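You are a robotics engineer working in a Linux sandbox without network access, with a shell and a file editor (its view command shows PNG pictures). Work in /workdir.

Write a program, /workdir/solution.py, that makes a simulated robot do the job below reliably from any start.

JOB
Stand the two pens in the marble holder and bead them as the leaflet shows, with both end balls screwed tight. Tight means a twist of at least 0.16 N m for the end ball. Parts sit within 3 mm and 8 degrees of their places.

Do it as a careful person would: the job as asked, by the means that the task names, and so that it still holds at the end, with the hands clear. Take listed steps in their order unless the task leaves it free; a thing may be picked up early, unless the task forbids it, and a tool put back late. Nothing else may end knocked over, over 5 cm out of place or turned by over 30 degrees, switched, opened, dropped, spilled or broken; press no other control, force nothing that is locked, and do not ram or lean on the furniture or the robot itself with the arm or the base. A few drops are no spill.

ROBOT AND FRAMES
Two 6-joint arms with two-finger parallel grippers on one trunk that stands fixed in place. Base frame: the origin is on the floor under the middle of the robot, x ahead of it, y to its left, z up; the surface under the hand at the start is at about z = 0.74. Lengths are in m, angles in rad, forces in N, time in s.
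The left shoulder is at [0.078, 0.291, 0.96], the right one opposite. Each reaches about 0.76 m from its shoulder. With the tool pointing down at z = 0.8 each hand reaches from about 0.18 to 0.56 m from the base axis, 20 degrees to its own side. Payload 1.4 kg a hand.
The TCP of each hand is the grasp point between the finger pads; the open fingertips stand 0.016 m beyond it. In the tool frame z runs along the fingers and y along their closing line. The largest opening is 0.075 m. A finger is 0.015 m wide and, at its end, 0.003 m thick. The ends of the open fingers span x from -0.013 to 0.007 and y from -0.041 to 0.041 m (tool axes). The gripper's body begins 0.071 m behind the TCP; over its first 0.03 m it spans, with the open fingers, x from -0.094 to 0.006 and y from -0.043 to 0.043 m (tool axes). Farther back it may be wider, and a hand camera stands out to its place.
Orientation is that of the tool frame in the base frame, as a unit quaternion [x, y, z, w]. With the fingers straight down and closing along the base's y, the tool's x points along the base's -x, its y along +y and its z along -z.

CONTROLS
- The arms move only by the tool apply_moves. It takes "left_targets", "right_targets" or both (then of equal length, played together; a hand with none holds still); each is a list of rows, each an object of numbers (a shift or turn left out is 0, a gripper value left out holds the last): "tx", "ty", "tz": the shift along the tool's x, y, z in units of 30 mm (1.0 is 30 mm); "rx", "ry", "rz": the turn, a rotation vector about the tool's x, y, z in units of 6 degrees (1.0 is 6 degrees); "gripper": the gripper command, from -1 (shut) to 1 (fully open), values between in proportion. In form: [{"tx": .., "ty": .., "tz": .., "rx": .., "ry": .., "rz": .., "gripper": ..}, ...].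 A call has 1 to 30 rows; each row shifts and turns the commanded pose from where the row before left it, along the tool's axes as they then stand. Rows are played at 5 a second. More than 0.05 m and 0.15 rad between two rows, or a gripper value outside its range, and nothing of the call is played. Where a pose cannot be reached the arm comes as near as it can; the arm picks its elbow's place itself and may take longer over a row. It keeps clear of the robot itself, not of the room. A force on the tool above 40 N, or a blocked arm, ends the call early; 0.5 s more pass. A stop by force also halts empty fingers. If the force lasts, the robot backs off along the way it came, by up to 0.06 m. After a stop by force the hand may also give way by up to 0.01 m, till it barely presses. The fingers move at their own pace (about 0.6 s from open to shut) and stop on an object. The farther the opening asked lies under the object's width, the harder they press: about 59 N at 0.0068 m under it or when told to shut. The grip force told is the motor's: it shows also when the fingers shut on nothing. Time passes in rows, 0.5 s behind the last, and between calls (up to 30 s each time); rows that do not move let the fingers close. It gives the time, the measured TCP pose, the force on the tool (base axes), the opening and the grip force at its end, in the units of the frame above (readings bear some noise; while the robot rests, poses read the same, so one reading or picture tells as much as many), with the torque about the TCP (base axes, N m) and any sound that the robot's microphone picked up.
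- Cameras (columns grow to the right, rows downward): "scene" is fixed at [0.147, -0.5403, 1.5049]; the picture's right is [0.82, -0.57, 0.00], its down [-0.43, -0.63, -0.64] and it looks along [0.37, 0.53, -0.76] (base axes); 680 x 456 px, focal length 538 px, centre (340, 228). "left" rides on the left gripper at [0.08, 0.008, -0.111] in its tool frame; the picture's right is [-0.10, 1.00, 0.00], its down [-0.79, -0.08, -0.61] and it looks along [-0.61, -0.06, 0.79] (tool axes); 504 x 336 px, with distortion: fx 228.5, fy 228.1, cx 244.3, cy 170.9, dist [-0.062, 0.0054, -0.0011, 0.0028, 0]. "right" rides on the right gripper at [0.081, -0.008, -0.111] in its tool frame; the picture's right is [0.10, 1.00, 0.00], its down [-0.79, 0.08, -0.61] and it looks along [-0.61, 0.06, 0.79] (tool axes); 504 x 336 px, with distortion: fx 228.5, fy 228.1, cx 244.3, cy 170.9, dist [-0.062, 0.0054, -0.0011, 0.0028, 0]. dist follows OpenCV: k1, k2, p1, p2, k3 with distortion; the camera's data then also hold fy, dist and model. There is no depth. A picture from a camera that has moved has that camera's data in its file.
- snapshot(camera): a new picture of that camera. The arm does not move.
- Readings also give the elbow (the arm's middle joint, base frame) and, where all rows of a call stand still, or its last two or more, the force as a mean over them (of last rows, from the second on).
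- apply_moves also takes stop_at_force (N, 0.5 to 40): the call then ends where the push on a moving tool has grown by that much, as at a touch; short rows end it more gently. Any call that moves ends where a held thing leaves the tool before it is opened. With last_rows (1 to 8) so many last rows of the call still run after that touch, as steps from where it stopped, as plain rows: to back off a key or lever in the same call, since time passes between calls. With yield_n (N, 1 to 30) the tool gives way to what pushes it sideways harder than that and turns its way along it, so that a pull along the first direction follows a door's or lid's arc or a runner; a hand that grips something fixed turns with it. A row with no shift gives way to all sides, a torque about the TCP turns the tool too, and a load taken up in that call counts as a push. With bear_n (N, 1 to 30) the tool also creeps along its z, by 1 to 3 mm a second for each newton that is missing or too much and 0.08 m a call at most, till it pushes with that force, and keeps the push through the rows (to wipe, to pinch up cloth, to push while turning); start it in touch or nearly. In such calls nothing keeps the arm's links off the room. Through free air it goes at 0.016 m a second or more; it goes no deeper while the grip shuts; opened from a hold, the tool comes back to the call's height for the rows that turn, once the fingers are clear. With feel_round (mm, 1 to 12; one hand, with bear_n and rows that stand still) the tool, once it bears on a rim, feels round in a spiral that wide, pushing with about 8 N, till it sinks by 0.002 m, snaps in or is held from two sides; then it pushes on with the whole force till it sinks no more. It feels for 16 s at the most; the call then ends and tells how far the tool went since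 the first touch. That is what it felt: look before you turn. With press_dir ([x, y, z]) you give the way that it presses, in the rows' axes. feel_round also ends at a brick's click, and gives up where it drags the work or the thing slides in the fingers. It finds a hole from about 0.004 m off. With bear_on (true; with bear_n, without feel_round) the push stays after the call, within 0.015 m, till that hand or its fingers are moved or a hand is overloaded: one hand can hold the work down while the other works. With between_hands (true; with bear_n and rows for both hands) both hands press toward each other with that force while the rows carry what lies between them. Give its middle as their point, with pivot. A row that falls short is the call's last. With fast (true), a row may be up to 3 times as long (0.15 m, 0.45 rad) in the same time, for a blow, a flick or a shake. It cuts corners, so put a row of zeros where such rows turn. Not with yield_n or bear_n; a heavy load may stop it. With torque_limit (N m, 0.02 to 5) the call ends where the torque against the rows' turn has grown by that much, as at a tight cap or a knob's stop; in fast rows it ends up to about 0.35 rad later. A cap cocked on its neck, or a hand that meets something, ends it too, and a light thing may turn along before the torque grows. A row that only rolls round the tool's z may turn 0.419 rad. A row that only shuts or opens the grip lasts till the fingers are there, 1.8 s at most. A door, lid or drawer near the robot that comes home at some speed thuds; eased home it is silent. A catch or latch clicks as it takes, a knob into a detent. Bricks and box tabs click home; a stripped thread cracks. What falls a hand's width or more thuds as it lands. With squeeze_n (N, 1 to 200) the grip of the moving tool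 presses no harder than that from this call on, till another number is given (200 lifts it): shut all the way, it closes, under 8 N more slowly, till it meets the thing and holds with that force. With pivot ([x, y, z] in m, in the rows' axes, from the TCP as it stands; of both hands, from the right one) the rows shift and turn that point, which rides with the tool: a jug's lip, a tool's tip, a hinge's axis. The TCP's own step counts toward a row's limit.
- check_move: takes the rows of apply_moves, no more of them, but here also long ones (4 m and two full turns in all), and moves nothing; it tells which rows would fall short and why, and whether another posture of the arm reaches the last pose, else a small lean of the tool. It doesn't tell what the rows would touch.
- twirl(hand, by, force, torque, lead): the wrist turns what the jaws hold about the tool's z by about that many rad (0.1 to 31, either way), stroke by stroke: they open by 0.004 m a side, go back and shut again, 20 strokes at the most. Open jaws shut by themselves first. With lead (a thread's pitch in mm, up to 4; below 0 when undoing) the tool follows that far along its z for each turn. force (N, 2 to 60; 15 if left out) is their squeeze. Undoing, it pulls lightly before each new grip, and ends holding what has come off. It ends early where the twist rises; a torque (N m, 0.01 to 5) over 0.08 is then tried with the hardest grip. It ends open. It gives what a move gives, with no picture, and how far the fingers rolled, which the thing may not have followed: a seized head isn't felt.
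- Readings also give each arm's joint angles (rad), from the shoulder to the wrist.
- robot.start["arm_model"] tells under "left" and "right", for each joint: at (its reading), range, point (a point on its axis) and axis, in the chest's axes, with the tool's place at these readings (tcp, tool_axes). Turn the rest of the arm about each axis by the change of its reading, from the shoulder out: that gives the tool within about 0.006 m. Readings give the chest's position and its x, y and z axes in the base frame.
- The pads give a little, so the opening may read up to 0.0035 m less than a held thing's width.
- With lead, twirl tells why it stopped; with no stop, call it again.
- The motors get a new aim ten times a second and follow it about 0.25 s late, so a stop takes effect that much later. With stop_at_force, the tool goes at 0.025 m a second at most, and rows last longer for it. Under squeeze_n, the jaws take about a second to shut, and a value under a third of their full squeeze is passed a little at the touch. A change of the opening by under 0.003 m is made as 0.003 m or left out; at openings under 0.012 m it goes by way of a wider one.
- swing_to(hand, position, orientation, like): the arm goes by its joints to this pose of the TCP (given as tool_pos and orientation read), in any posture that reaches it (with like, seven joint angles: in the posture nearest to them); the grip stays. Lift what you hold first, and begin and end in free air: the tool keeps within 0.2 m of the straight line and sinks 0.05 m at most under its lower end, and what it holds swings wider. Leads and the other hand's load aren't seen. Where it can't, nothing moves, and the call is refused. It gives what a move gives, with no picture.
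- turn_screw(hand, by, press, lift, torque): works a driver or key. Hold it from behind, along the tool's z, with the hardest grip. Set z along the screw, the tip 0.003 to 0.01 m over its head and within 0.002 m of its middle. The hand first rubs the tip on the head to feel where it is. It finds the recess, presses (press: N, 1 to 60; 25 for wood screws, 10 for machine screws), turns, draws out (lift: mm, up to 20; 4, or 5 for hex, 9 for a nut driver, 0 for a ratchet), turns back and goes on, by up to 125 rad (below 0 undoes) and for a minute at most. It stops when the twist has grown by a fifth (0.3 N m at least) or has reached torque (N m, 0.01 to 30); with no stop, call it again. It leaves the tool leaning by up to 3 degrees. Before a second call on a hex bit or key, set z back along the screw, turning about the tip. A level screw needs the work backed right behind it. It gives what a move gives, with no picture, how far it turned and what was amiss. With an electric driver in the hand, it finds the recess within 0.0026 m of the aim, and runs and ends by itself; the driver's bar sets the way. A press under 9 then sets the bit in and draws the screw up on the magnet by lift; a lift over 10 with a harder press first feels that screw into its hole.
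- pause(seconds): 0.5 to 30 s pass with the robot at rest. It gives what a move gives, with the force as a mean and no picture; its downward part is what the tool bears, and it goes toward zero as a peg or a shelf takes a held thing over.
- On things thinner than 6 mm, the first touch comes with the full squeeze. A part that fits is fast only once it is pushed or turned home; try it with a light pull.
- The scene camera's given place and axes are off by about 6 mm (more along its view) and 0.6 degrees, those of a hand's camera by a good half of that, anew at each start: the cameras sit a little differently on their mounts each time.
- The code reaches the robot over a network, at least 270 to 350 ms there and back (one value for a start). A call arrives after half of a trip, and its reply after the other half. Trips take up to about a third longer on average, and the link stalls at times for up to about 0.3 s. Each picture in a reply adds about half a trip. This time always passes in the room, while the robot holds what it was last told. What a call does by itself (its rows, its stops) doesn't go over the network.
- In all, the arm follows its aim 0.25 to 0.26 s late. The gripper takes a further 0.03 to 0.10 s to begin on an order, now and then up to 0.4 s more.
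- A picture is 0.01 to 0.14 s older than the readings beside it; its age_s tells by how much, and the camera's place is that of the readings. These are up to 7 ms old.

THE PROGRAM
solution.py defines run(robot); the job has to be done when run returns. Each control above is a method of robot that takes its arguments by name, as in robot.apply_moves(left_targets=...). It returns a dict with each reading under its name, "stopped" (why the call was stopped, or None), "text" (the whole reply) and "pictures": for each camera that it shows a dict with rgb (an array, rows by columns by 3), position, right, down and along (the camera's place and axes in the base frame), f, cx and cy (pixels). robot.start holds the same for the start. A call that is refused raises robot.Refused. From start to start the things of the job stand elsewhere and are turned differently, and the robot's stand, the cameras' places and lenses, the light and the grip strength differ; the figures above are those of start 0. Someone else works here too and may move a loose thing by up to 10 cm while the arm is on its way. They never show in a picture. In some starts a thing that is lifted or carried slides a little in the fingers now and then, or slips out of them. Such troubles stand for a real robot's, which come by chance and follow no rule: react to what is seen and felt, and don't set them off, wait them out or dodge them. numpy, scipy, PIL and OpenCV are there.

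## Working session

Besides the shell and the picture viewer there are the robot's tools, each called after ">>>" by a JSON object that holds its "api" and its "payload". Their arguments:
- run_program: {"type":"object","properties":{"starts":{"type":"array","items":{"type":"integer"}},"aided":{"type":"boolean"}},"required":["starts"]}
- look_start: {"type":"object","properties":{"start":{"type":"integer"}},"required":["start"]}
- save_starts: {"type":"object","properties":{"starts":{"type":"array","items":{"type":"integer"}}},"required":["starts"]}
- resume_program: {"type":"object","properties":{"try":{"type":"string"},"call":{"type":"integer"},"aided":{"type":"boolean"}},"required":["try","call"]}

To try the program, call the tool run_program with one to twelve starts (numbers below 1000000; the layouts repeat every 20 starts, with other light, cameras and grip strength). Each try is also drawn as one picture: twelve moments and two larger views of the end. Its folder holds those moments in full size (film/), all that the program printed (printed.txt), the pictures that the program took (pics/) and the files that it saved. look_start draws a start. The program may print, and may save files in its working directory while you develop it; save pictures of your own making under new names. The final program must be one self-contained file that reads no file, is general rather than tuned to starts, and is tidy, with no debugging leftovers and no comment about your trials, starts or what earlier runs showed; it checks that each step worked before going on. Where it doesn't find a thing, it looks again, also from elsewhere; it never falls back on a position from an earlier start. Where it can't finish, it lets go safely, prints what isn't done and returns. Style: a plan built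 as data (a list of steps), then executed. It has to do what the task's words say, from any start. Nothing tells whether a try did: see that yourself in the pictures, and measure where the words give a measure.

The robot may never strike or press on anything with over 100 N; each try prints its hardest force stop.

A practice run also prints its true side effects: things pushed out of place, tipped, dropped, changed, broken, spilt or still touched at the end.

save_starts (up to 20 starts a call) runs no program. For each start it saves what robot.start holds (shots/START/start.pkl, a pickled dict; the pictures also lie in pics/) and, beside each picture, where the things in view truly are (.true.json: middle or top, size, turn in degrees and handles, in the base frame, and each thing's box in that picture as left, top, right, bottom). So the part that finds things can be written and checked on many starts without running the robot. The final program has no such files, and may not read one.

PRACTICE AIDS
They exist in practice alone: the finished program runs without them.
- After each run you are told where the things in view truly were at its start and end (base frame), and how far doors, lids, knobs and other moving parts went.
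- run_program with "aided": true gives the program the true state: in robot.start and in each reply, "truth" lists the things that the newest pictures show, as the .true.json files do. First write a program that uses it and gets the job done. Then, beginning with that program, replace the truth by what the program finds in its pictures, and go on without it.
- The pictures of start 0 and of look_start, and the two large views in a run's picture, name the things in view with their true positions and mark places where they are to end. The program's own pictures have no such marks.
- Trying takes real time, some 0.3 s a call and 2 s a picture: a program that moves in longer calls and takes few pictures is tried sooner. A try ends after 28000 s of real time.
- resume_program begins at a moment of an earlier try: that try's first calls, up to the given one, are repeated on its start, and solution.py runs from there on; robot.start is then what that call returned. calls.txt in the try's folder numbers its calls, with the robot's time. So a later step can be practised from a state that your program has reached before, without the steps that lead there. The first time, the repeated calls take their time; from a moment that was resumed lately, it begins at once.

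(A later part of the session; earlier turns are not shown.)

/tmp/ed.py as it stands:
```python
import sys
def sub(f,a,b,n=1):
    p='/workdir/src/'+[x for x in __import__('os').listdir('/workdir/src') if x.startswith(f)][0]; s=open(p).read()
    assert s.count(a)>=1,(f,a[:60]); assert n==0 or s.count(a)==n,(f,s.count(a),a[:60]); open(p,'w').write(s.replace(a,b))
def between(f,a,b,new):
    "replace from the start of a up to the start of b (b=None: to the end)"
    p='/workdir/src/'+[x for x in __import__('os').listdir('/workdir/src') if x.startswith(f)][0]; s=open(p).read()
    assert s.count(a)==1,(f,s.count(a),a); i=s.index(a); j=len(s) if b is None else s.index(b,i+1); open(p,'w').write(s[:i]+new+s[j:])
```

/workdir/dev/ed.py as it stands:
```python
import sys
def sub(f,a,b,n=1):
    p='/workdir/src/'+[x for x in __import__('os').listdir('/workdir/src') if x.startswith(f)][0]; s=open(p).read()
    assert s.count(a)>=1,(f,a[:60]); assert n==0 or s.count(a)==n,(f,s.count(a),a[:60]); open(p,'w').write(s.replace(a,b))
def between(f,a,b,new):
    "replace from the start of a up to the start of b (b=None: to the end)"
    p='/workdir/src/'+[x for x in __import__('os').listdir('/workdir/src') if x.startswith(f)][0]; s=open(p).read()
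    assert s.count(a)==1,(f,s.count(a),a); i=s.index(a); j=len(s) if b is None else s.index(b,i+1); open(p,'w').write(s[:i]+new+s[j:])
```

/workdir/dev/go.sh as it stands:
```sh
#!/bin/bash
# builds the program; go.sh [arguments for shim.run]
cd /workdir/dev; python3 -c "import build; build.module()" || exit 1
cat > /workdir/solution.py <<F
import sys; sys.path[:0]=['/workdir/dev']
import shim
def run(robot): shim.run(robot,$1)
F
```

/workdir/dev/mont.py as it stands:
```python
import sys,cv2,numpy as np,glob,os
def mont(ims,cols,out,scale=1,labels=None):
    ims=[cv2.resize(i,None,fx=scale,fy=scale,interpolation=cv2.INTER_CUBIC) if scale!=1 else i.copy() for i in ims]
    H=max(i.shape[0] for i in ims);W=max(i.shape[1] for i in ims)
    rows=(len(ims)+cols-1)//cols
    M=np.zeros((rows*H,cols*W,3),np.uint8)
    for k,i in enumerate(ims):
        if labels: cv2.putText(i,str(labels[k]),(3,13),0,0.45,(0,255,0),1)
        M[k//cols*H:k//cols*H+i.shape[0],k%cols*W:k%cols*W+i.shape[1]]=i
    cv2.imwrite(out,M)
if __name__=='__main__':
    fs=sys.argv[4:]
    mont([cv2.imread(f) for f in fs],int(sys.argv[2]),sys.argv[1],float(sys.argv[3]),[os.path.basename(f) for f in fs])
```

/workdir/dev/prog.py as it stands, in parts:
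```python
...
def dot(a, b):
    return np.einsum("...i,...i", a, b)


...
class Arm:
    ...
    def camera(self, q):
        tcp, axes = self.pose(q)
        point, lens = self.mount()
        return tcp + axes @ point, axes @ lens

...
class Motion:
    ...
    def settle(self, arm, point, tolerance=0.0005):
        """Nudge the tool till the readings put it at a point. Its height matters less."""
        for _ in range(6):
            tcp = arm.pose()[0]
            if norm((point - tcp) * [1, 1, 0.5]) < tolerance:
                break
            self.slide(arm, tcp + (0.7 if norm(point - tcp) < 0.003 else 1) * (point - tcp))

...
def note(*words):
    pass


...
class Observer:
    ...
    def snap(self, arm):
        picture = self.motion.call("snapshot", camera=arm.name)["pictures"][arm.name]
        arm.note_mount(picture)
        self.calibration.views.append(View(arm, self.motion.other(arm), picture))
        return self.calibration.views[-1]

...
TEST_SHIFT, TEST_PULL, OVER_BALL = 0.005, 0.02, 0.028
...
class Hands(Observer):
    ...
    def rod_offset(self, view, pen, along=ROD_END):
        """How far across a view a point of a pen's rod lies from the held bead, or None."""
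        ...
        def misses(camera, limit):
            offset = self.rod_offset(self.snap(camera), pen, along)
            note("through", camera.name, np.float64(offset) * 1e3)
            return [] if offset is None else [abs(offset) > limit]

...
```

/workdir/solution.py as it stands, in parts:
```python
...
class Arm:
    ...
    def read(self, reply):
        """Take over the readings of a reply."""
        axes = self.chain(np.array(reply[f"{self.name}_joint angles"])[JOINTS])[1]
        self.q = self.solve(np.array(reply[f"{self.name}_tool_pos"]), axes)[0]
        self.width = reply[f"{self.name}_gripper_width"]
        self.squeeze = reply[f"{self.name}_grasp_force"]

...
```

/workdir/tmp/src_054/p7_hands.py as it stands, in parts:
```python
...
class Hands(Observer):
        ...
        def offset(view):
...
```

View /workdir/tmp/a.png

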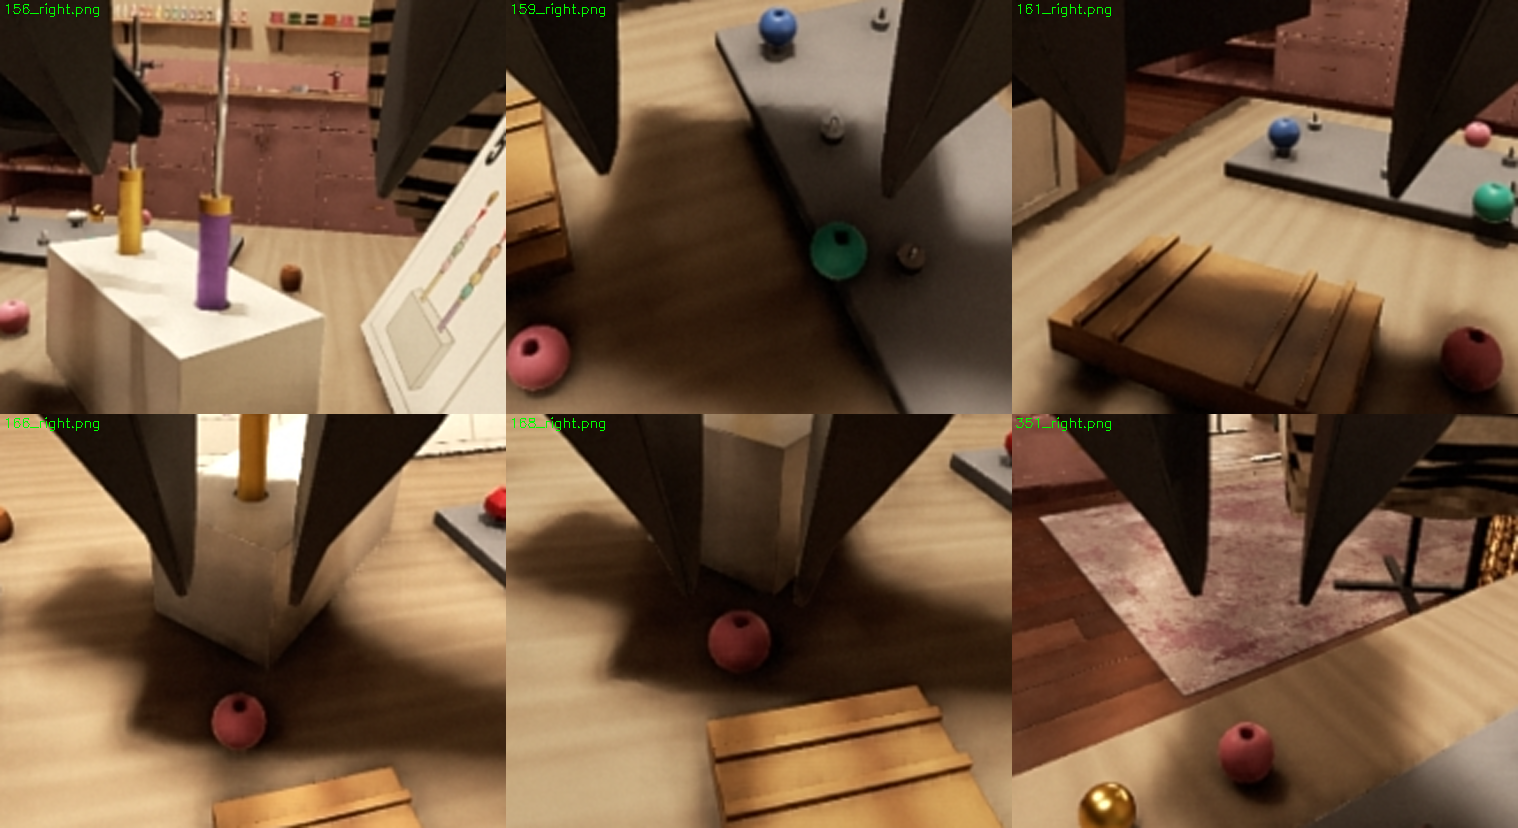

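```bash
cd /workdir; python3 - <<'E'
import glob,re,numpy as np
rows=[];tries=[]
for f in sorted(glob.glob('runs/*/notes.txt')):
    run=f.split('/')[1]
    if int(run[:3])<40: continue
    cur=None;step=None;n=0
    for l in open(f):
        w=l.split()
        if len(w)<3: continue
        if w[2]=='STEP': step=' '.join(w[3:]); n=0
        if w[2]=='lowered':
            n+=1
            cur=dict(run=run,step=step,call=w[0],n=n,short=float(w[3]),t=[],rod=[],ok=None); rows.append(cur)
        elif w[2]=='through' and cur is not None: cur['t'].append((w[3],float(w[4])))
        elif w[2]=='confirm' and cur is not None and cur['ok'] is None: cur['ok']=l.strip().split('confirm')[1]; 
        elif w[2]=='PRINT' and cur is not None: cur.setdefault('pr',[]).append(l.strip()[-50:])
R=[r for r in rows if 'end ball' not in r['step']]
print(len(R),'lowerings; first tries',sum(r['n']==1 for r in R), np.bincount([r['n'] for r in R]))
full=[r for r in R if len(r['t'])==3]
a=np.array([[t[1] for t in r['t']] for r in full])
print(len(full)); 
for name,v in (('own',a[:,0]),('watch',a[:,1]),('aside',a[:,2]),('change',a[:,2]-a[:,0])):
    v=np.abs(v[np.isfinite(v)]); print(name,len(v),np.percentile(v,[50,90,95,99,100]).round(2))
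for r,x in zip(full,a):
    if not (np.abs(x[2]-x[0])<1.7) or not abs(x[1])<3 or abs(x[2])>2: print(r['run'],r['step'],r['call'],r['n'],x,r['ok'],r.get('pr'))
print('--- short lists')
for r in R:
    if len(r['t'])!=3 and r['t']: print(r['run'],r['step'],r['call'],r['n'],r['short'],r['t'])
E
```

```text
868 lowerings; first tries 545 [  0 545 166  68  34  21  15   9   7   3]
307
own 307 [0.37 0.99 1.3  2.34 2.95]
watch 307 [0.61 1.45 1.69 2.12 3.19]
aside 306 [0.4  1.08 1.62 3.05 6.75]
change 306 [0.55 1.16 1.37 2.89 6.75]
051_start202 thread gold white disc 1 184 1 [ 0.441 -1.62     nan]  right [1 1 1] False None
051_start206 thread purple orange hexagon 3 553 2 [-1.16  -0.418  0.741]  left [1 0.933 1 0.933 1] False None
051_start216 thread purple teal round 0 424 1 [-1.     0.585  1.93 ]  left [0.867 0.933] False None
051_start216 thread purple yellow hexagon 1 471 1 [ 0.514 -0.77  -1.31 ]  left [0.933 0.933 1] False None
058_start246 thread purple yellow hexagon 1 682 1 [ 1.4   -0.663  2.63 ] None None
058_start246 thread purple yellow hexagon 1 703 2 [ 1.25  -0.514  2.53 ] None None
058_start255 thread gold green melon 2 248 1 [-4.20e-03 -3.30e-01  6.75e+00] None None
058_start259 thread purple teal round 0 402 1 [ 0.187 -1.4   -3.06 ] None None
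058_start259 thread purple teal round 0 418 2 [-2.21 -1.25 -3.5 ] None None
058_start259 thread purple teal round 0 466 4 [-2.89  -0.788 -3.1  ] None None
058_start259 thread purple teal round 0 517 6 [-2.63 -1.27 -2.92] None None
058_start259 thread purple teal round 0 531 7 [-2.95   -1.24    0.0759]  left [1 1] False None
063_start576 thread purple orange hexagon 3 619 1 [-0.465 -0.743  1.59 ]  left [0.667 1 1 1 1] False None
063_start596 thread purple yellow hexagon 1 470 1 [-2.04 -1.04 -2.36] None None
063_start596 thread purple brown barrel 2 560 2 [-2.35    0.0449 -0.579 ]  left [1 0.933 1 1] False None
065_start605 thread gold pink round 0 304 1 [ 0.333 -3.16   0.272]  left [1 1] False None
065_start605 thread gold white disc 1 346 1 [ 0.417 -3.19  -0.515]  left [1 1 1] False None
065_start616 thread purple yellow hexagon 1 478 1 [ 1.41 -1.27  2.21] None None
--- short lists
051_start205 thread gold white disc 1 264 3 1.03 [('right', 3.17), ('left', 2.48)]
051_start205 thread gold pink round 4 540 1 17.9 [('right', 5.68), ('left', 3.06)]
051_start205 thread gold pink round 4 559 2 17.8 [('right', -1.09), ('left', -8.56)]
058_start246 thread gold white disc 1 246 1 29.2 [('left', -4.61), ('right', -0.58)]
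058_start246 thread gold white disc 1 264 2 9.04 [('left', -5.25), ('right', 1.23)]
058_start246 thread gold white disc 1 277 3 34.1 [('left', -4.85), ('right', -0.556)]
058_start246 thread gold white disc 1 303 5 27.8 [('left', -4.86), ('right', 0.478)]
058_start246 thread gold white disc 1 335 7 31.1 [('left', -4.96), ('right', 0.193)]
058_start246 thread gold white disc 1 349 8 -1.15 [('left', 4.12), ('right', -0.582)]
058_start246 thread gold white disc 1 356 9 -0.464 [('left', -4.56), ('right', 0.589)]
058_start248 thread purple brown barrel 2 512 1 30.6 [('left', 0.861), ('right', 7.25)]
058_start259 thread purple teal round 0 444 3 27.9 [('right', -5.84), ('left', -4.95)]
```

```bash
cd /workdir; python3 - <<'E'
import glob,re,numpy as np,collections
seqs=[]
for f in sorted(glob.glob('runs/*/notes.txt')):
    run=f.split('/')[1]
    if int(run[:3])<51: continue
    cur=None
    for l in open(f):
        w=l.split()
        if len(w)<3: continue
        if w[2]=='STEP': cur=dict(run=run,step=' '.join(w[3:]),t=[],hand=None,watched=None); seqs.append(cur)
        if cur is None: continue
        if w[2]=='picked': cur['hand']=[x for x in w if x in('left','right')][0]
        if w[2]=='watched': cur['watched']=' '.join(w[3:])
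        if w[2]=='lowered': cur['t'].append([float(w[3])])
        if w[2]=='again': cur['t'][-1].append(float(w[3]))
S=[s for s in seqs if s['t']]
by=collections.defaultdict(list)
for s in S: by[' '.join(s['step'].split()[2:4])].append(len(s['t']))
for k,v in by.items(): print(k,len(v),np.bincount(v)[1:])
by=collections.defaultdict(list)
for s in S:
    if 'end ball' not in s['step']: by[s['run'][:3]].append(len(s['t']))
for k,v in by.items(): print(k,len(v),np.bincount(v)[1:])
for s in S:
    if len(s['t'])>=4 and 'end ball' not in s['step']: print(s['run'],s['step'],s['hand'],s['watched'],s['t'])
E
```

```text
pink round 68 [65  2  1]
white disc 68 [61  3  1  0  1  0  0  1  1]
green melon 34 [32  2]
teal round 33 [30  2  0  0  0  0  1]
yellow hexagon 32 [25  4  3]
brown barrel 32 [28  4]
orange hexagon 32 [29  3]
end ball 65 [55  7  3]
051 86 [79  5  1  0  0  0  0  1]
052 1 [1]
058 91 [81  6  2  0  0  0  1  0  1]
063 84 [79  4  1]
065 36 [29  5  1  0  1]
069 1 [1]
051_start205 thread gold white disc 1 right 0.343 0 30.2 4 [[29.7, 29.6], [30.0, 29.1], [1.03], [29.7, 29.0], [29.8, 28.9], [29.4, 29.2], [29.6, 29.2], [1.46]]
058_start246 thread gold white disc 1 left 0.408 0.286 -70.2 4 [[29.2, -1.04], [9.04], [34.1, -0.51], [28.8, 25.1], [27.8, 1.83], [28.3, 27.0], [31.1, 0.191], [-1.15], [-0.464]]
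058_start259 thread purple teal round 0 right 0.188 0 49.8 4 [[28.7, 0.334], [31.5, 1.27], [27.9, -0.911], [29.2, 0.392], [28.2, 26.7], [4.96], [-1.53]]
065_start605 thread gold white disc 3 right 0.419 0 29.7 1 [[31.1, 30.8], [31.8, 30.8], [31.5, 31.0], [31.3, 31.4], [0.607]]
```

```bash
cd /workdir/dev; python3 - <<'E'
import cv2,glob,os,numpy as np
from mont import mont
P='../runs/068_start792/'
ims=[cv2.imread(P+'film/'+n) for n in ('04_353s.png','05_543s.png','10_1944s.png')]
print(ims[0].shape)
ims+=[np.ascontiguousarray(cv2.imread(glob.glob(P+f'pics/{n}_*.png')[0])[::-1,::-1]) for n in (330,)]
mont(ims,2,'/workdir/tmp/a.png',1.15)
E
```

```text
(400, 640, 3)
```

View /workdir/tmp/a.png

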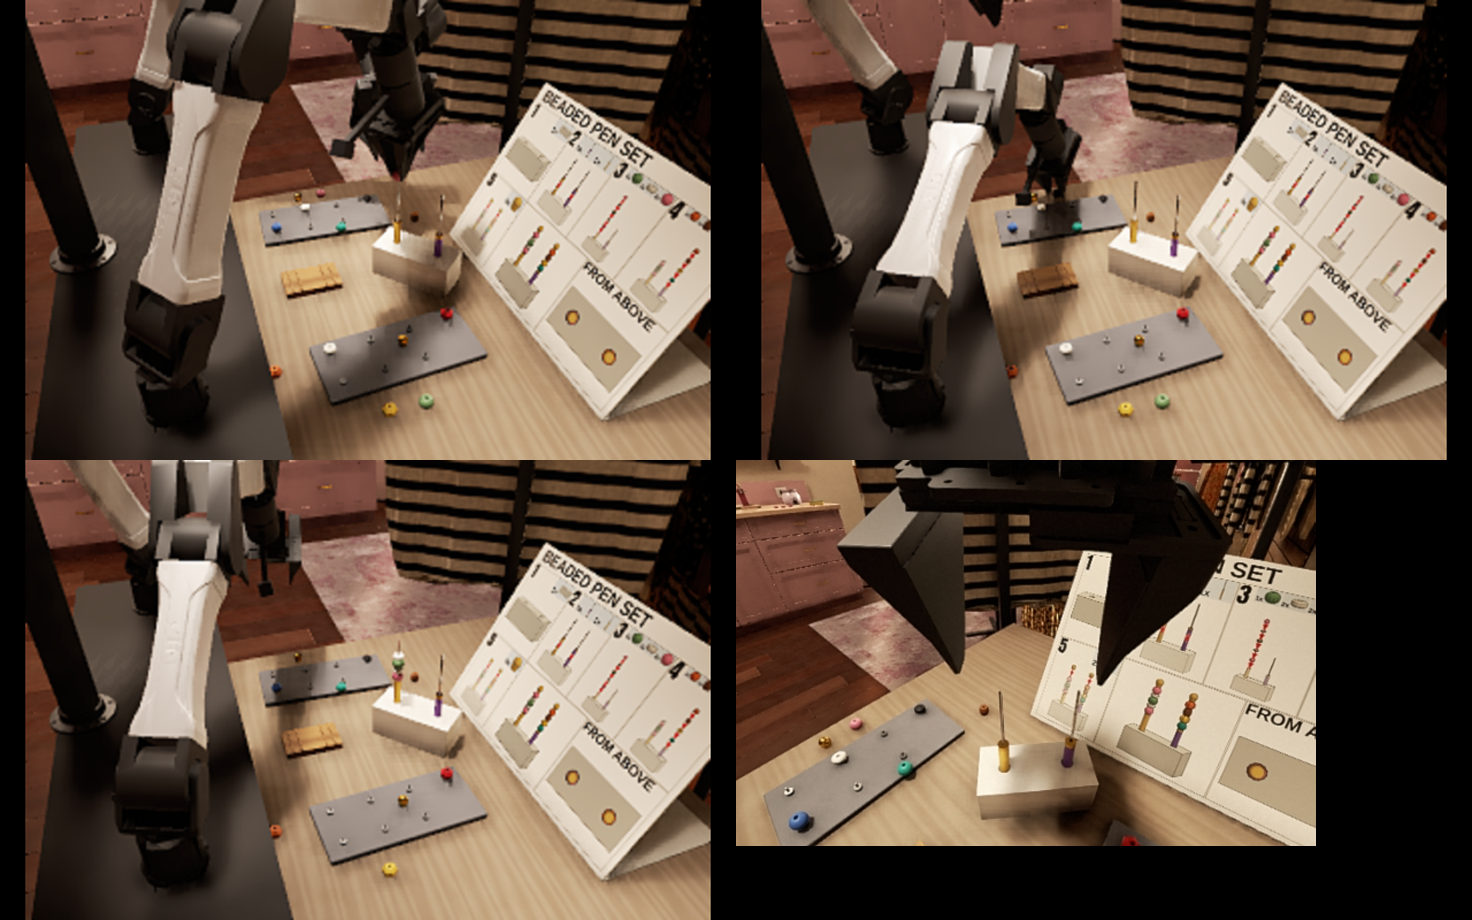

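```bash
cd /workdir/dev; python3 - <<'E'
from ed import *
between('p7','        def misses(camera, limit):','    def ball_has_caught','''        def offset(camera):
            found = self.rod_offset(self.snap(camera), pen, along)
            note("through", camera.name, np.float64(found) * 1e3)
            return np.nan if found is None else found

        before, *watched = map(offset, cameras)
        if abs(before) > 0.003 or (np.abs(watched) > 0.004).any():
            return False
        aside = np.copysign(TEST_SHIFT, dot(pen.middle - spot, axes[:, 1])) * axes[:, 1]
        self.motion.settle(arm, tcp + aside, 0.001)
        after = offset(arm)
        self.motion.settle(arm, tcp, 0.001)
        left_behind = abs(after) > 0.002 or abs(after - before) > TEST_SHIFT / 2
        return np.isfinite([before, after, *watched]).sum() >= 2 and not left_behind

''')
E
diff -r ../tmp/src_068 ../src; ./go.sh "resume=('069_start792',7),last=8"
```

```text
diff -r ../tmp/src_068/p7_hands.py ../src/p7_hands.py
378,381c378,381
<         def misses(camera, limit):
<             offset = self.rod_offset(self.snap(camera), pen, along)
<             note("through", camera.name, np.float64(offset) * 1e3)
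<             return [] if offset is None else [abs(offset) > limit]
---
>         def offset(camera):
>             found = self.rod_offset(self.snap(camera), pen, along)
>             note("through", camera.name, np.float64(found) * 1e3)
>             return np.nan if found is None else found
383,389c383,391
<         verdicts = [miss for camera, limit in zip(cameras, (0.003, 0.005)) for miss in misses(camera, limit)]
<         if not any(verdicts):
<             aside = np.copysign(TEST_SHIFT, dot(pen.middle - spot, axes[:, 1])) * axes[:, 1]
<             self.motion.settle(arm, tcp + aside, 0.001)
<             verdicts += misses(arm, 0.002)
<             self.motion.settle(arm, tcp, 0.001)
<         return bool(verdicts) and not any(verdicts)
---
>         before, *watched = map(offset, cameras)
>         if abs(before) > 0.003 or (np.abs(watched) > 0.004).any():
>             return False
>         aside = np.copysign(TEST_SHIFT, dot(pen.middle - spot, axes[:, 1])) * axes[:, 1]
>         self.motion.settle(arm, tcp + aside, 0.001)
>         after = offset(arm)
>         self.motion.settle(arm, tcp, 0.001)
>         left_behind = abs(after) > 0.002 or abs(after - before) > TEST_SHIFT / 2
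>         return np.isfinite([before, after, *watched]).sum() >= 2 and not left_behind
```

```bash
cd /workdir/dev; ./go.sh "resume=('069_start792',7),last=9,cases=False,hook=lambda s,k:setattr(shim.prog,'BEAD_NUDGES',0.001*shim.np.array([(-6,0),(-6,2),(-6,-2),(-5,1),(-5,-1),(6,0),(6,2),(6,-2),(0,0),(0,0),(1.5,0),(-1.5,0),(0,0)]))"; cat ../solution.py
```

```text
import sys; sys.path[:0]=['/workdir/dev']
import shim
def run(robot): shim.run(robot,resume=('069_start792',7),last=9,cases=False,hook=lambda s,k:setattr(shim.prog,'BEAD_NUDGES',0.001*shim.np.array([(-6,0),(-6,2),(-6,-2),(-5,1),(-5,-1),(6,0),(6,2),(6,-2),(0,0),(0,0),(1.5,0),(-1.5,0),(0,0)])))
```

>>> {"api": "resume_program", "payload": {"try": "069_start792", "call": 115, "aided": true}}

```text
start 792: the program ran to its end; ended at 935 s after 509 calls; force stops 0; side effects: none; picture: runs/070_start792/film.png
truly, at the start (base frame, m): marble pen holder middle [0.436, -0.062, 0.768], turned -48.0 degrees; beadable pen middle [0.238, -0.055, 0.758], turned 179.0 degrees; round bead middle [0.343, -0.015, 0.748], turned -155.0 degrees; disc bead middle [0.305, 0.163, 0.759], turned -93.0 degrees; melon bead middle [0.351, -0.308, 0.748], turned 51.0 degrees; disc bead middle [0.255, -0.191, 0.759], turned -87.0 degrees; round bead middle [0.348, 0.216, 0.748], turned 162.0 degrees; beadable pen middle [0.291, -0.057, 0.758], turned -1.0 degrees; round bead middle [0.351, 0.081, 0.758], turned 9.0 degrees; hexagon bead middle [0.302, -0.305, 0.748], turned 10.0 degrees; barrel bead middle [0.492, 0.082, 0.748], turned -137.0 degrees; hexagon bead middle [0.176, -0.198, 0.748], turned -154.0 degrees; end ball middle [0.303, 0.216, 0.749], turned 34.0 degrees; end ball middle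 [0.356, -0.209, 0.759], turned 92.0 degrees; spare bead middle [0.241, 0.11, 0.763], turned -93.0 degrees; bead board middle [0.347, -0.215, 0.751], turned -87.0 degrees
truly, at the end (base frame, m): marble pen holder middle [0.436, -0.062, 0.768], turned -48.0 degrees; beadable pen middle [0.412, -0.036, 0.827], turned -83.0 degrees; round bead middle [0.411, -0.037, 0.844], turned 135.0 degrees; disc bead middle [0.305, 0.163, 0.759], turned -93.0 degrees; melon bead middle [0.411, -0.037, 0.868], turned 168.0 degrees; disc bead middle [0.411, -0.037, 0.856], turned 10.0 degrees; round bead middle [0.348, 0.216, 0.748], turned 162.0 degrees; beadable pen middle [0.46, -0.089, 0.827], turned -6.0 degrees; round bead middle [0.351, 0.081, 0.758], turned 9.0 degrees; hexagon bead middle [0.302, -0.305, 0.748], turned 10.0 degrees; hexagon bead middle [0.176, -0.198, 0.748], turned -154.0 degrees; end ball middle [0.357, -0.209, 0.759], turned 91.0 degrees; letter tile middle [0.278, -0.54, 0.769], turned -90.0 degrees; letter tile middle [0.232, -0.54, 0.769], turned -90.0 degrees; letter tile middle [0.324, -0.54, 0.769], turned -90.0 degrees; letter tile middle [0.37, -0.54, 0.769], turned -90.0 degrees
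Trouble: the pink round is no longer where it was.
Both pens stand beaded in the holder, with their end balls tight.
```

```bash
cd /workdir; cp tmp/solution_068.py solution.py; grep -E "STEP|lowered|again|through|confirm|PRINT" runs/070_start792/notes.txt | awk '{ if ($3=="lowered"||$3=="STEP"||$3=="confirm"||$3=="PRINT") printf "\n%s %s %s", $1,$3,$4; else if ($3=="again") printf " again %s",$4; else printf " | %s %s",$4,$5}'; echo
```

```text
115 STEP thread
129 PRINT Trouble:
129 STEP thread
176 lowered -0.509 | right -0.132 | left 7.1
190 lowered 0.562 | right -0.402 | left 7.41
203 lowered 0.136 | right 4.98 | left 1.41
219 lowered 1.56 | right -2.14 | left 7.75
232 lowered 0.829 | right 4.42 | left 2.76
246 lowered 28.3 again 27.2
260 lowered 27.9 again -0.276 | right -1.63 | left -8.4
275 lowered 1.23 | right 6.74 | left -11.4
290 lowered 27.6 again -0.0654 | right -0.337 | left -0.835 | right -0.69
304 confirm left
304 STEP thread
341 lowered 0.0401 | right 0.475 | left 5.23
356 lowered 1.42 | right -4.39 | left 9.51
370 lowered -0.0669 | right 3.57 | left 2.5
386 lowered 28.7 again 28.1
395 lowered -0.69 | right 1.42 | left 4.31
412 lowered 28.7 again 27.5
421 lowered 28.3 again 27.9
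439 lowered 27.9 again 27.7
455 lowered 28.6 again -2.66 | right -0.813 | left -0.95 | right -0.396
466 confirm left
472 confirm right
472 STEP thread
505 lowered 24.1 again -0.393 | right 1.62 | left 5.24
520 lowered -0.112 | right -1.95 | left 8.41
533 lowered 0.236 | right 4.34 | left 3.99
550 lowered -0.542 | right -2.32 | left 10.2
564 lowered 21.5
574 lowered 27.9 again 26.2
584 lowered 28.7 again 26.4
596 lowered 29.3 again 27.2
612 lowered 0.767 | right -0.175 | left -0.684 | right 0.13
621 confirm left
624 PRINT Both
```

```bash
cd /workdir/dev; python3 final.py; cd ..; cp solution.py tmp/solution_071.py; rm -rf tmp/src_071; cp -r src tmp/src_071; diff tmp/solution_068.py solution.py; python3 -c "import ast;ast.parse(open('solution.py').read())"; for d in runs/06[3-9]_* runs/070_*; do echo "$d $(stat -c '%y' $d/solution.py | cut -c12-19) $(stat -c '%y' $d/film.png | cut -c12-19) $(tail -1 $d/calls.txt)"; done; stat -c '%y' tmp/solution_068.py
```

```text
undefined set()
lines 2991 long []
2636,2638c2636,2638
<         def misses(camera, limit):
<             offset = self.rod_offset(self.snap(camera), pen, along)
<             return [] if offset is None else [abs(offset) > limit]
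---
>         def offset(camera):
>             found = self.rod_offset(self.snap(camera), pen, along)
>             return np.nan if found is None else found
2640,2646c2640,2648
<         verdicts = [miss for camera, limit in zip(cameras, (0.003, 0.005)) for miss in misses(camera, limit)]
<         if not any(verdicts):
<             aside = np.copysign(TEST_SHIFT, dot(pen.middle - spot, axes[:, 1])) * axes[:, 1]
<             self.motion.settle(arm, tcp + aside, 0.001)
<             verdicts += misses(arm, 0.002)
<             self.motion.settle(arm, tcp, 0.001)
<         return bool(verdicts) and not any(verdicts)
---
>         before, *watched = map(offset, cameras)
>         if abs(before) > 0.003 or (np.abs(watched) > 0.004).any():
>             return False
>         aside = np.copysign(TEST_SHIFT, dot(pen.middle - spot, axes[:, 1])) * axes[:, 1]
>         self.motion.settle(arm, tcp + aside, 0.001)
>         after = offset(arm)
>         self.motion.settle(arm, tcp, 0.001)
>         left_behind = abs(after) > 0.002 or abs(after - before) > TEST_SHIFT / 2
>         return np.isfinite([before, after, *watched]).sum() >= 2 and not left_behind
runs/063_start500 14:05:42 00:00:00 1102 2072.6 s apply_moves
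runs/063_start501 14:05:31 00:00:00 1072 2091.6 s apply_moves
runs/063_start502 14:05:19 00:00:00 1046 1998.8 s apply_moves
runs/063_start505 14:05:30 00:00:00 1406 3208.4 s apply_moves
runs/063_start510 14:05:19 00:00:00 1124 2278.5 s apply_moves
runs/063_start514 14:05:30 00:00:00 1055 1986.7 s apply_moves
runs/063_start518 14:05:41 00:00:00 1293 2458.9 s apply_moves
runs/063_start556 14:05:19 00:00:00 1390 2461.7 s apply_moves
runs/063_start576 14:05:31 00:00:00 1369 2504.1 s apply_moves
runs/063_start596 14:05:19 00:00:00 1502 2911.1 s apply_moves
runs/064_start259 18:44:18 00:00:00 56 143.0 s apply_moves
runs/064_start505 18:44:18 00:00:00 109 273.4 s apply_moves
runs/064_start510 18:44:18 00:00:00 88 235.2 s apply_moves
runs/064_start596 18:44:18 00:00:00 88 235.2 s apply_moves
runs/065_start505 21:03:55 00:00:00 1435 2732.8 s apply_moves
runs/065_start605 21:03:55 00:00:00 1274 2482.8 s apply_moves
runs/065_start616 21:03:53 00:00:00 1203 2270.7 s apply_moves
runs/065_start630 21:03:53 00:00:00 1118 2273.5 s apply_moves
runs/066_start505 22:09:15 00:00:00 200 432.0 s apply_moves
runs/067_start605 22:14:40 00:00:00 140 314.4 s apply_moves
runs/068_start705 22:27:30 00:00:00 1131 2110.7 s apply_moves
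runs/068_start716 22:27:16 00:00:00 1136 2120.4 s apply_moves
runs/068_start720 22:27:04 00:00:00 1144 2203.6 s apply_moves
runs/068_start728 22:27:05 00:00:00 1131 2112.6 s apply_moves
runs/068_start737 22:27:16 00:00:00 1082 2036.6 s apply_moves
runs/068_start741 22:27:30 00:00:00 1141 2145.2 s apply_moves
runs/068_start749 22:27:14 00:00:00 1043 1950.2 s apply_moves
runs/068_start755 22:27:04 00:00:00 1018 1998.1 s apply_moves
runs/068_start762 22:27:04 00:00:00 1100 2228.6 s apply_moves
runs/068_start771 22:27:16 00:00:00 1247 2338.5 s apply_moves
runs/068_start783 22:27:27 00:00:00 1046 2083.8 s apply_moves
runs/068_start792 22:27:28 00:00:00 1095 2352.2 s apply_moves
runs/069_start792 23:47:19 00:00:00 191 416.2 s apply_moves
runs/070_start792 23:54:56 00:00:00 624 934.5 s apply_moves
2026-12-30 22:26:45.654771562 +0000
```

```bash
cd /workdir; nproc; for d in runs/06[58]_* runs/070_*; do echo "$d $(find $d -type f -printf '%TH:%TM\n' | sort | sed -n '1p;$p' | tr '\n' ' ') $(find $d -type f -printf '%TH:%TM\n' | sort -u | tail -2 | tr '\n' ' ')"; done
```

```text
2
runs/065_start505 00:00 22:02  22:01 22:02 
runs/065_start605 00:00 22:00  21:44 22:00 
runs/065_start616 00:00 22:06  21:40 22:06 
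runs/065_start630 00:00 21:59  21:43 21:59 
runs/068_start705 00:00 23:29  22:27 23:29 
runs/068_start716 00:00 23:31  22:27 23:31 
runs/068_start720 00:00 23:41  22:27 23:41 
runs/068_start728 00:00 23:34  22:27 23:34 
runs/068_start737 00:00 23:29  22:27 23:29 
runs/068_start741 00:00 23:35  22:27 23:35 
runs/068_start749 00:00 23:32  22:27 23:32 
runs/068_start755 00:00 23:35  22:27 23:35 
runs/068_start762 00:00 23:39  22:27 23:39 
runs/068_start771 00:00 23:35  22:27 23:35 
runs/068_start783 00:00 23:34  22:27 23:34 
runs/068_start792 00:00 23:06  22:27 23:06 
runs/070_start792 00:00 23:57  23:54 23:57 
```

>>> {"api": "run_program", "payload": {"starts": [872,814]}}

```text
start 872: the program ran to its end; ended at 1923 s after 997 calls; force stops 0; side effects: none; picture: runs/071_start872/film.png
truly, at the start (base frame, m): marble pen holder middle [0.436, -0.062, 0.768], turned -48.0 degrees; beadable pen middle [0.238, -0.055, 0.758], turned 179.0 degrees; round bead middle [0.343, -0.015, 0.748], turned -155.0 degrees; disc bead middle [0.304, 0.163, 0.759], turned -93.0 degrees; melon bead middle [0.351, -0.308, 0.748], turned 51.0 degrees; disc bead middle [0.256, -0.191, 0.759], turned -87.0 degrees; round bead middle [0.348, 0.216, 0.748], turned 162.0 degrees; beadable pen middle [0.291, -0.057, 0.758], turned -1.0 degrees; round bead middle [0.351, 0.081, 0.758], turned 9.0 degrees; hexagon bead middle [0.302, -0.305, 0.748], turned 10.0 degrees; barrel bead middle [0.492, 0.082, 0.748], turned -137.0 degrees; hexagon bead middle [0.176, -0.198, 0.748], turned -154.0 degrees; end ball middle [0.303, 0.216, 0.749], turned 34.0 degrees; end ball middle [0.357, -0.209, 0.759], turned 92.0 degrees; pen rest middle [0.265, -0.027, 0.747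], turned -92.0 degrees; spare bead middle [0.241, 0.111, 0.763], turned -93.0 degrees
truly, at the end (base frame, m): marble pen holder middle [0.437, -0.062, 0.768], turned -48.0 degrees; beadable pen middle [0.413, -0.036, 0.827], turned -88.0 degrees; round bead middle [0.413, -0.036, 0.844], turned -104.0 degrees; disc bead middle [0.413, -0.036, 0.88], turned -106.0 degrees; melon bead middle [0.413, -0.036, 0.868], turned 170.0 degrees; disc bead middle [0.413, -0.036, 0.856], turned 6.0 degrees; round bead middle [0.413, -0.036, 0.892], turned 135.0 degrees; beadable pen middle [0.46, -0.09, 0.827], turned 0.0 degrees; round bead middle [0.46, -0.09, 0.844], turned 19.0 degrees; hexagon bead middle [0.46, -0.09, 0.86], turned 134.0 degrees; barrel bead middle [0.46, -0.089, 0.876], turned -112.0 degrees; hexagon bead middle [0.46, -0.089, 0.892], turned 126.0 degrees; end ball middle [0.46, -0.089, 0.909], turned -23.0 degrees; end ball middle [0.413, -0.036, 0.909], turned 30.0 degrees; letter tile middle [0.324, -0.54, 0.769], turned -90.0 degrees; letter tile middle [0.37, -0.54, 0.769], turned -90.0 degrees
Both pens stand beaded in the holder, with their end balls tight.

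start 814: the program ran to its end; ended at 1938 s after 986 calls; force stops 0; side effects: none; picture: runs/071_start814/film.png
truly, at the start (base frame, m): marble pen holder middle [0.491, 0.083, 0.768], turned -46.0 degrees; beadable pen middle [0.301, 0.065, 0.758], turned 179.0 degrees; round bead middle [0.251, -0.097, 0.748], turned -168.0 degrees; disc bead middle [0.389, 0.257, 0.759], turned -86.0 degrees; melon bead middle [0.554, -0.039, 0.748], turned 171.0 degrees; disc bead middle [0.315, -0.092, 0.759], turned -90.0 degrees; round bead middle [0.383, 0.338, 0.748], turned -129.0 degrees; beadable pen middle [0.355, 0.063, 0.758], turned -1.0 degrees; round bead middle [0.268, 0.221, 0.748], turned 48.0 degrees; hexagon bead middle [0.27, -0.218, 0.748], turned 27.0 degrees; barrel bead middle [0.25, 0.081, 0.748], turned 9.0 degrees; hexagon bead middle [0.494, -0.047, 0.748], turned 161.0 degrees; end ball middle [0.256, 0.292, 0.749], turned -40.0 degrees; end ball middle [0.426, -0.192, 0.749], turned 27.0 degrees; spare bead middle [0.334, 0.197, 0.763], turned -86.0 degrees; bead board middle [0.421, 0.231, 0.751], turned -86.0 degrees
truly, at the end (base frame, m): marble pen holder middle [0.491, 0.084, 0.768], turned -46.0 degrees; beadable pen middle [0.468, 0.11, 0.827], turned 10.0 degrees; round bead middle [0.469, 0.111, 0.892], turned -27.0 degrees; disc bead middle [0.468, 0.111, 0.856], turned -66.0 degrees; melon bead middle [0.469, 0.11, 0.868], turned 108.0 degrees; disc bead middle [0.469, 0.111, 0.88], turned -21.0 degrees; round bead middle [0.468, 0.111, 0.844], turned -116.0 degrees; beadable pen middle [0.517, 0.057, 0.827], turned 20.0 degrees; round bead middle [0.517, 0.056, 0.844], turned 66.0 degrees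; hexagon bead middle [0.518, 0.056, 0.86], turned 77.0 degrees; barrel bead middle [0.518, 0.055, 0.876], turned 68.0 degrees; hexagon bead middle [0.518, 0.055, 0.892], turned 140.0 degrees; end ball middle [0.518, 0.055, 0.909], turned -43.0 degrees; end ball middle [0.47, 0.111, 0.909], turned -45.0 degrees; letter tile middle [0.328, -0.44, 0.769], turned -90.0 degrees; letter tile middle [0.374, -0.44, 0.769], turned -90.0 degrees
Both pens stand beaded in the holder, with their end balls tight.
```

```bash
cd /workdir; cmp solution.py tmp/solution_071.py && cmp solution.py runs/071_start872/solution.py && echo "final file is the one that ran"; grep -nE "open\(|pickle|shim|note\(|truth" solution.py | head
```

```text
final file is the one that ran
```

View /workdir/runs/071_start872/film.png

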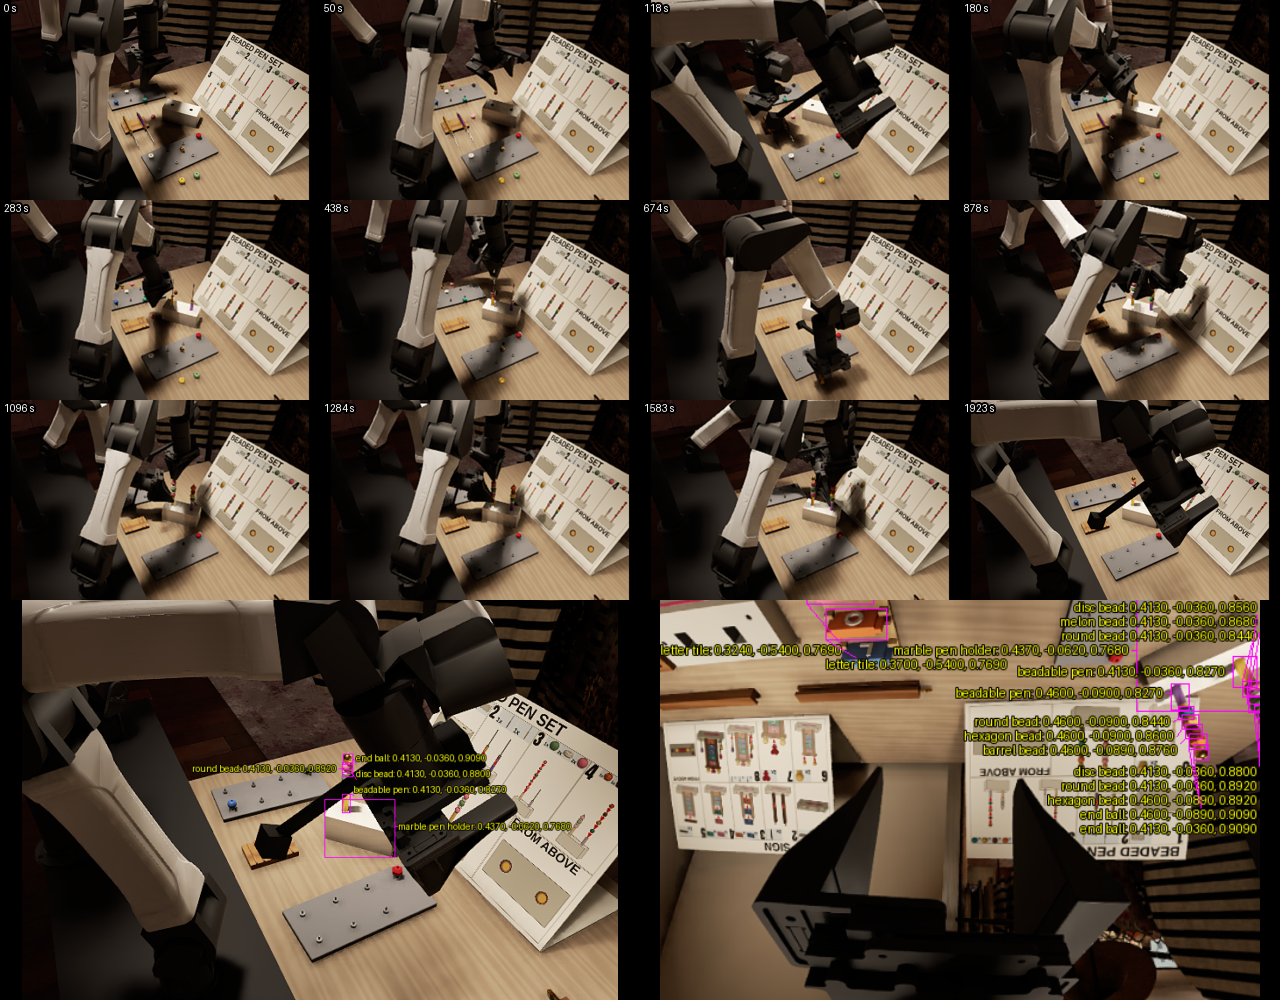

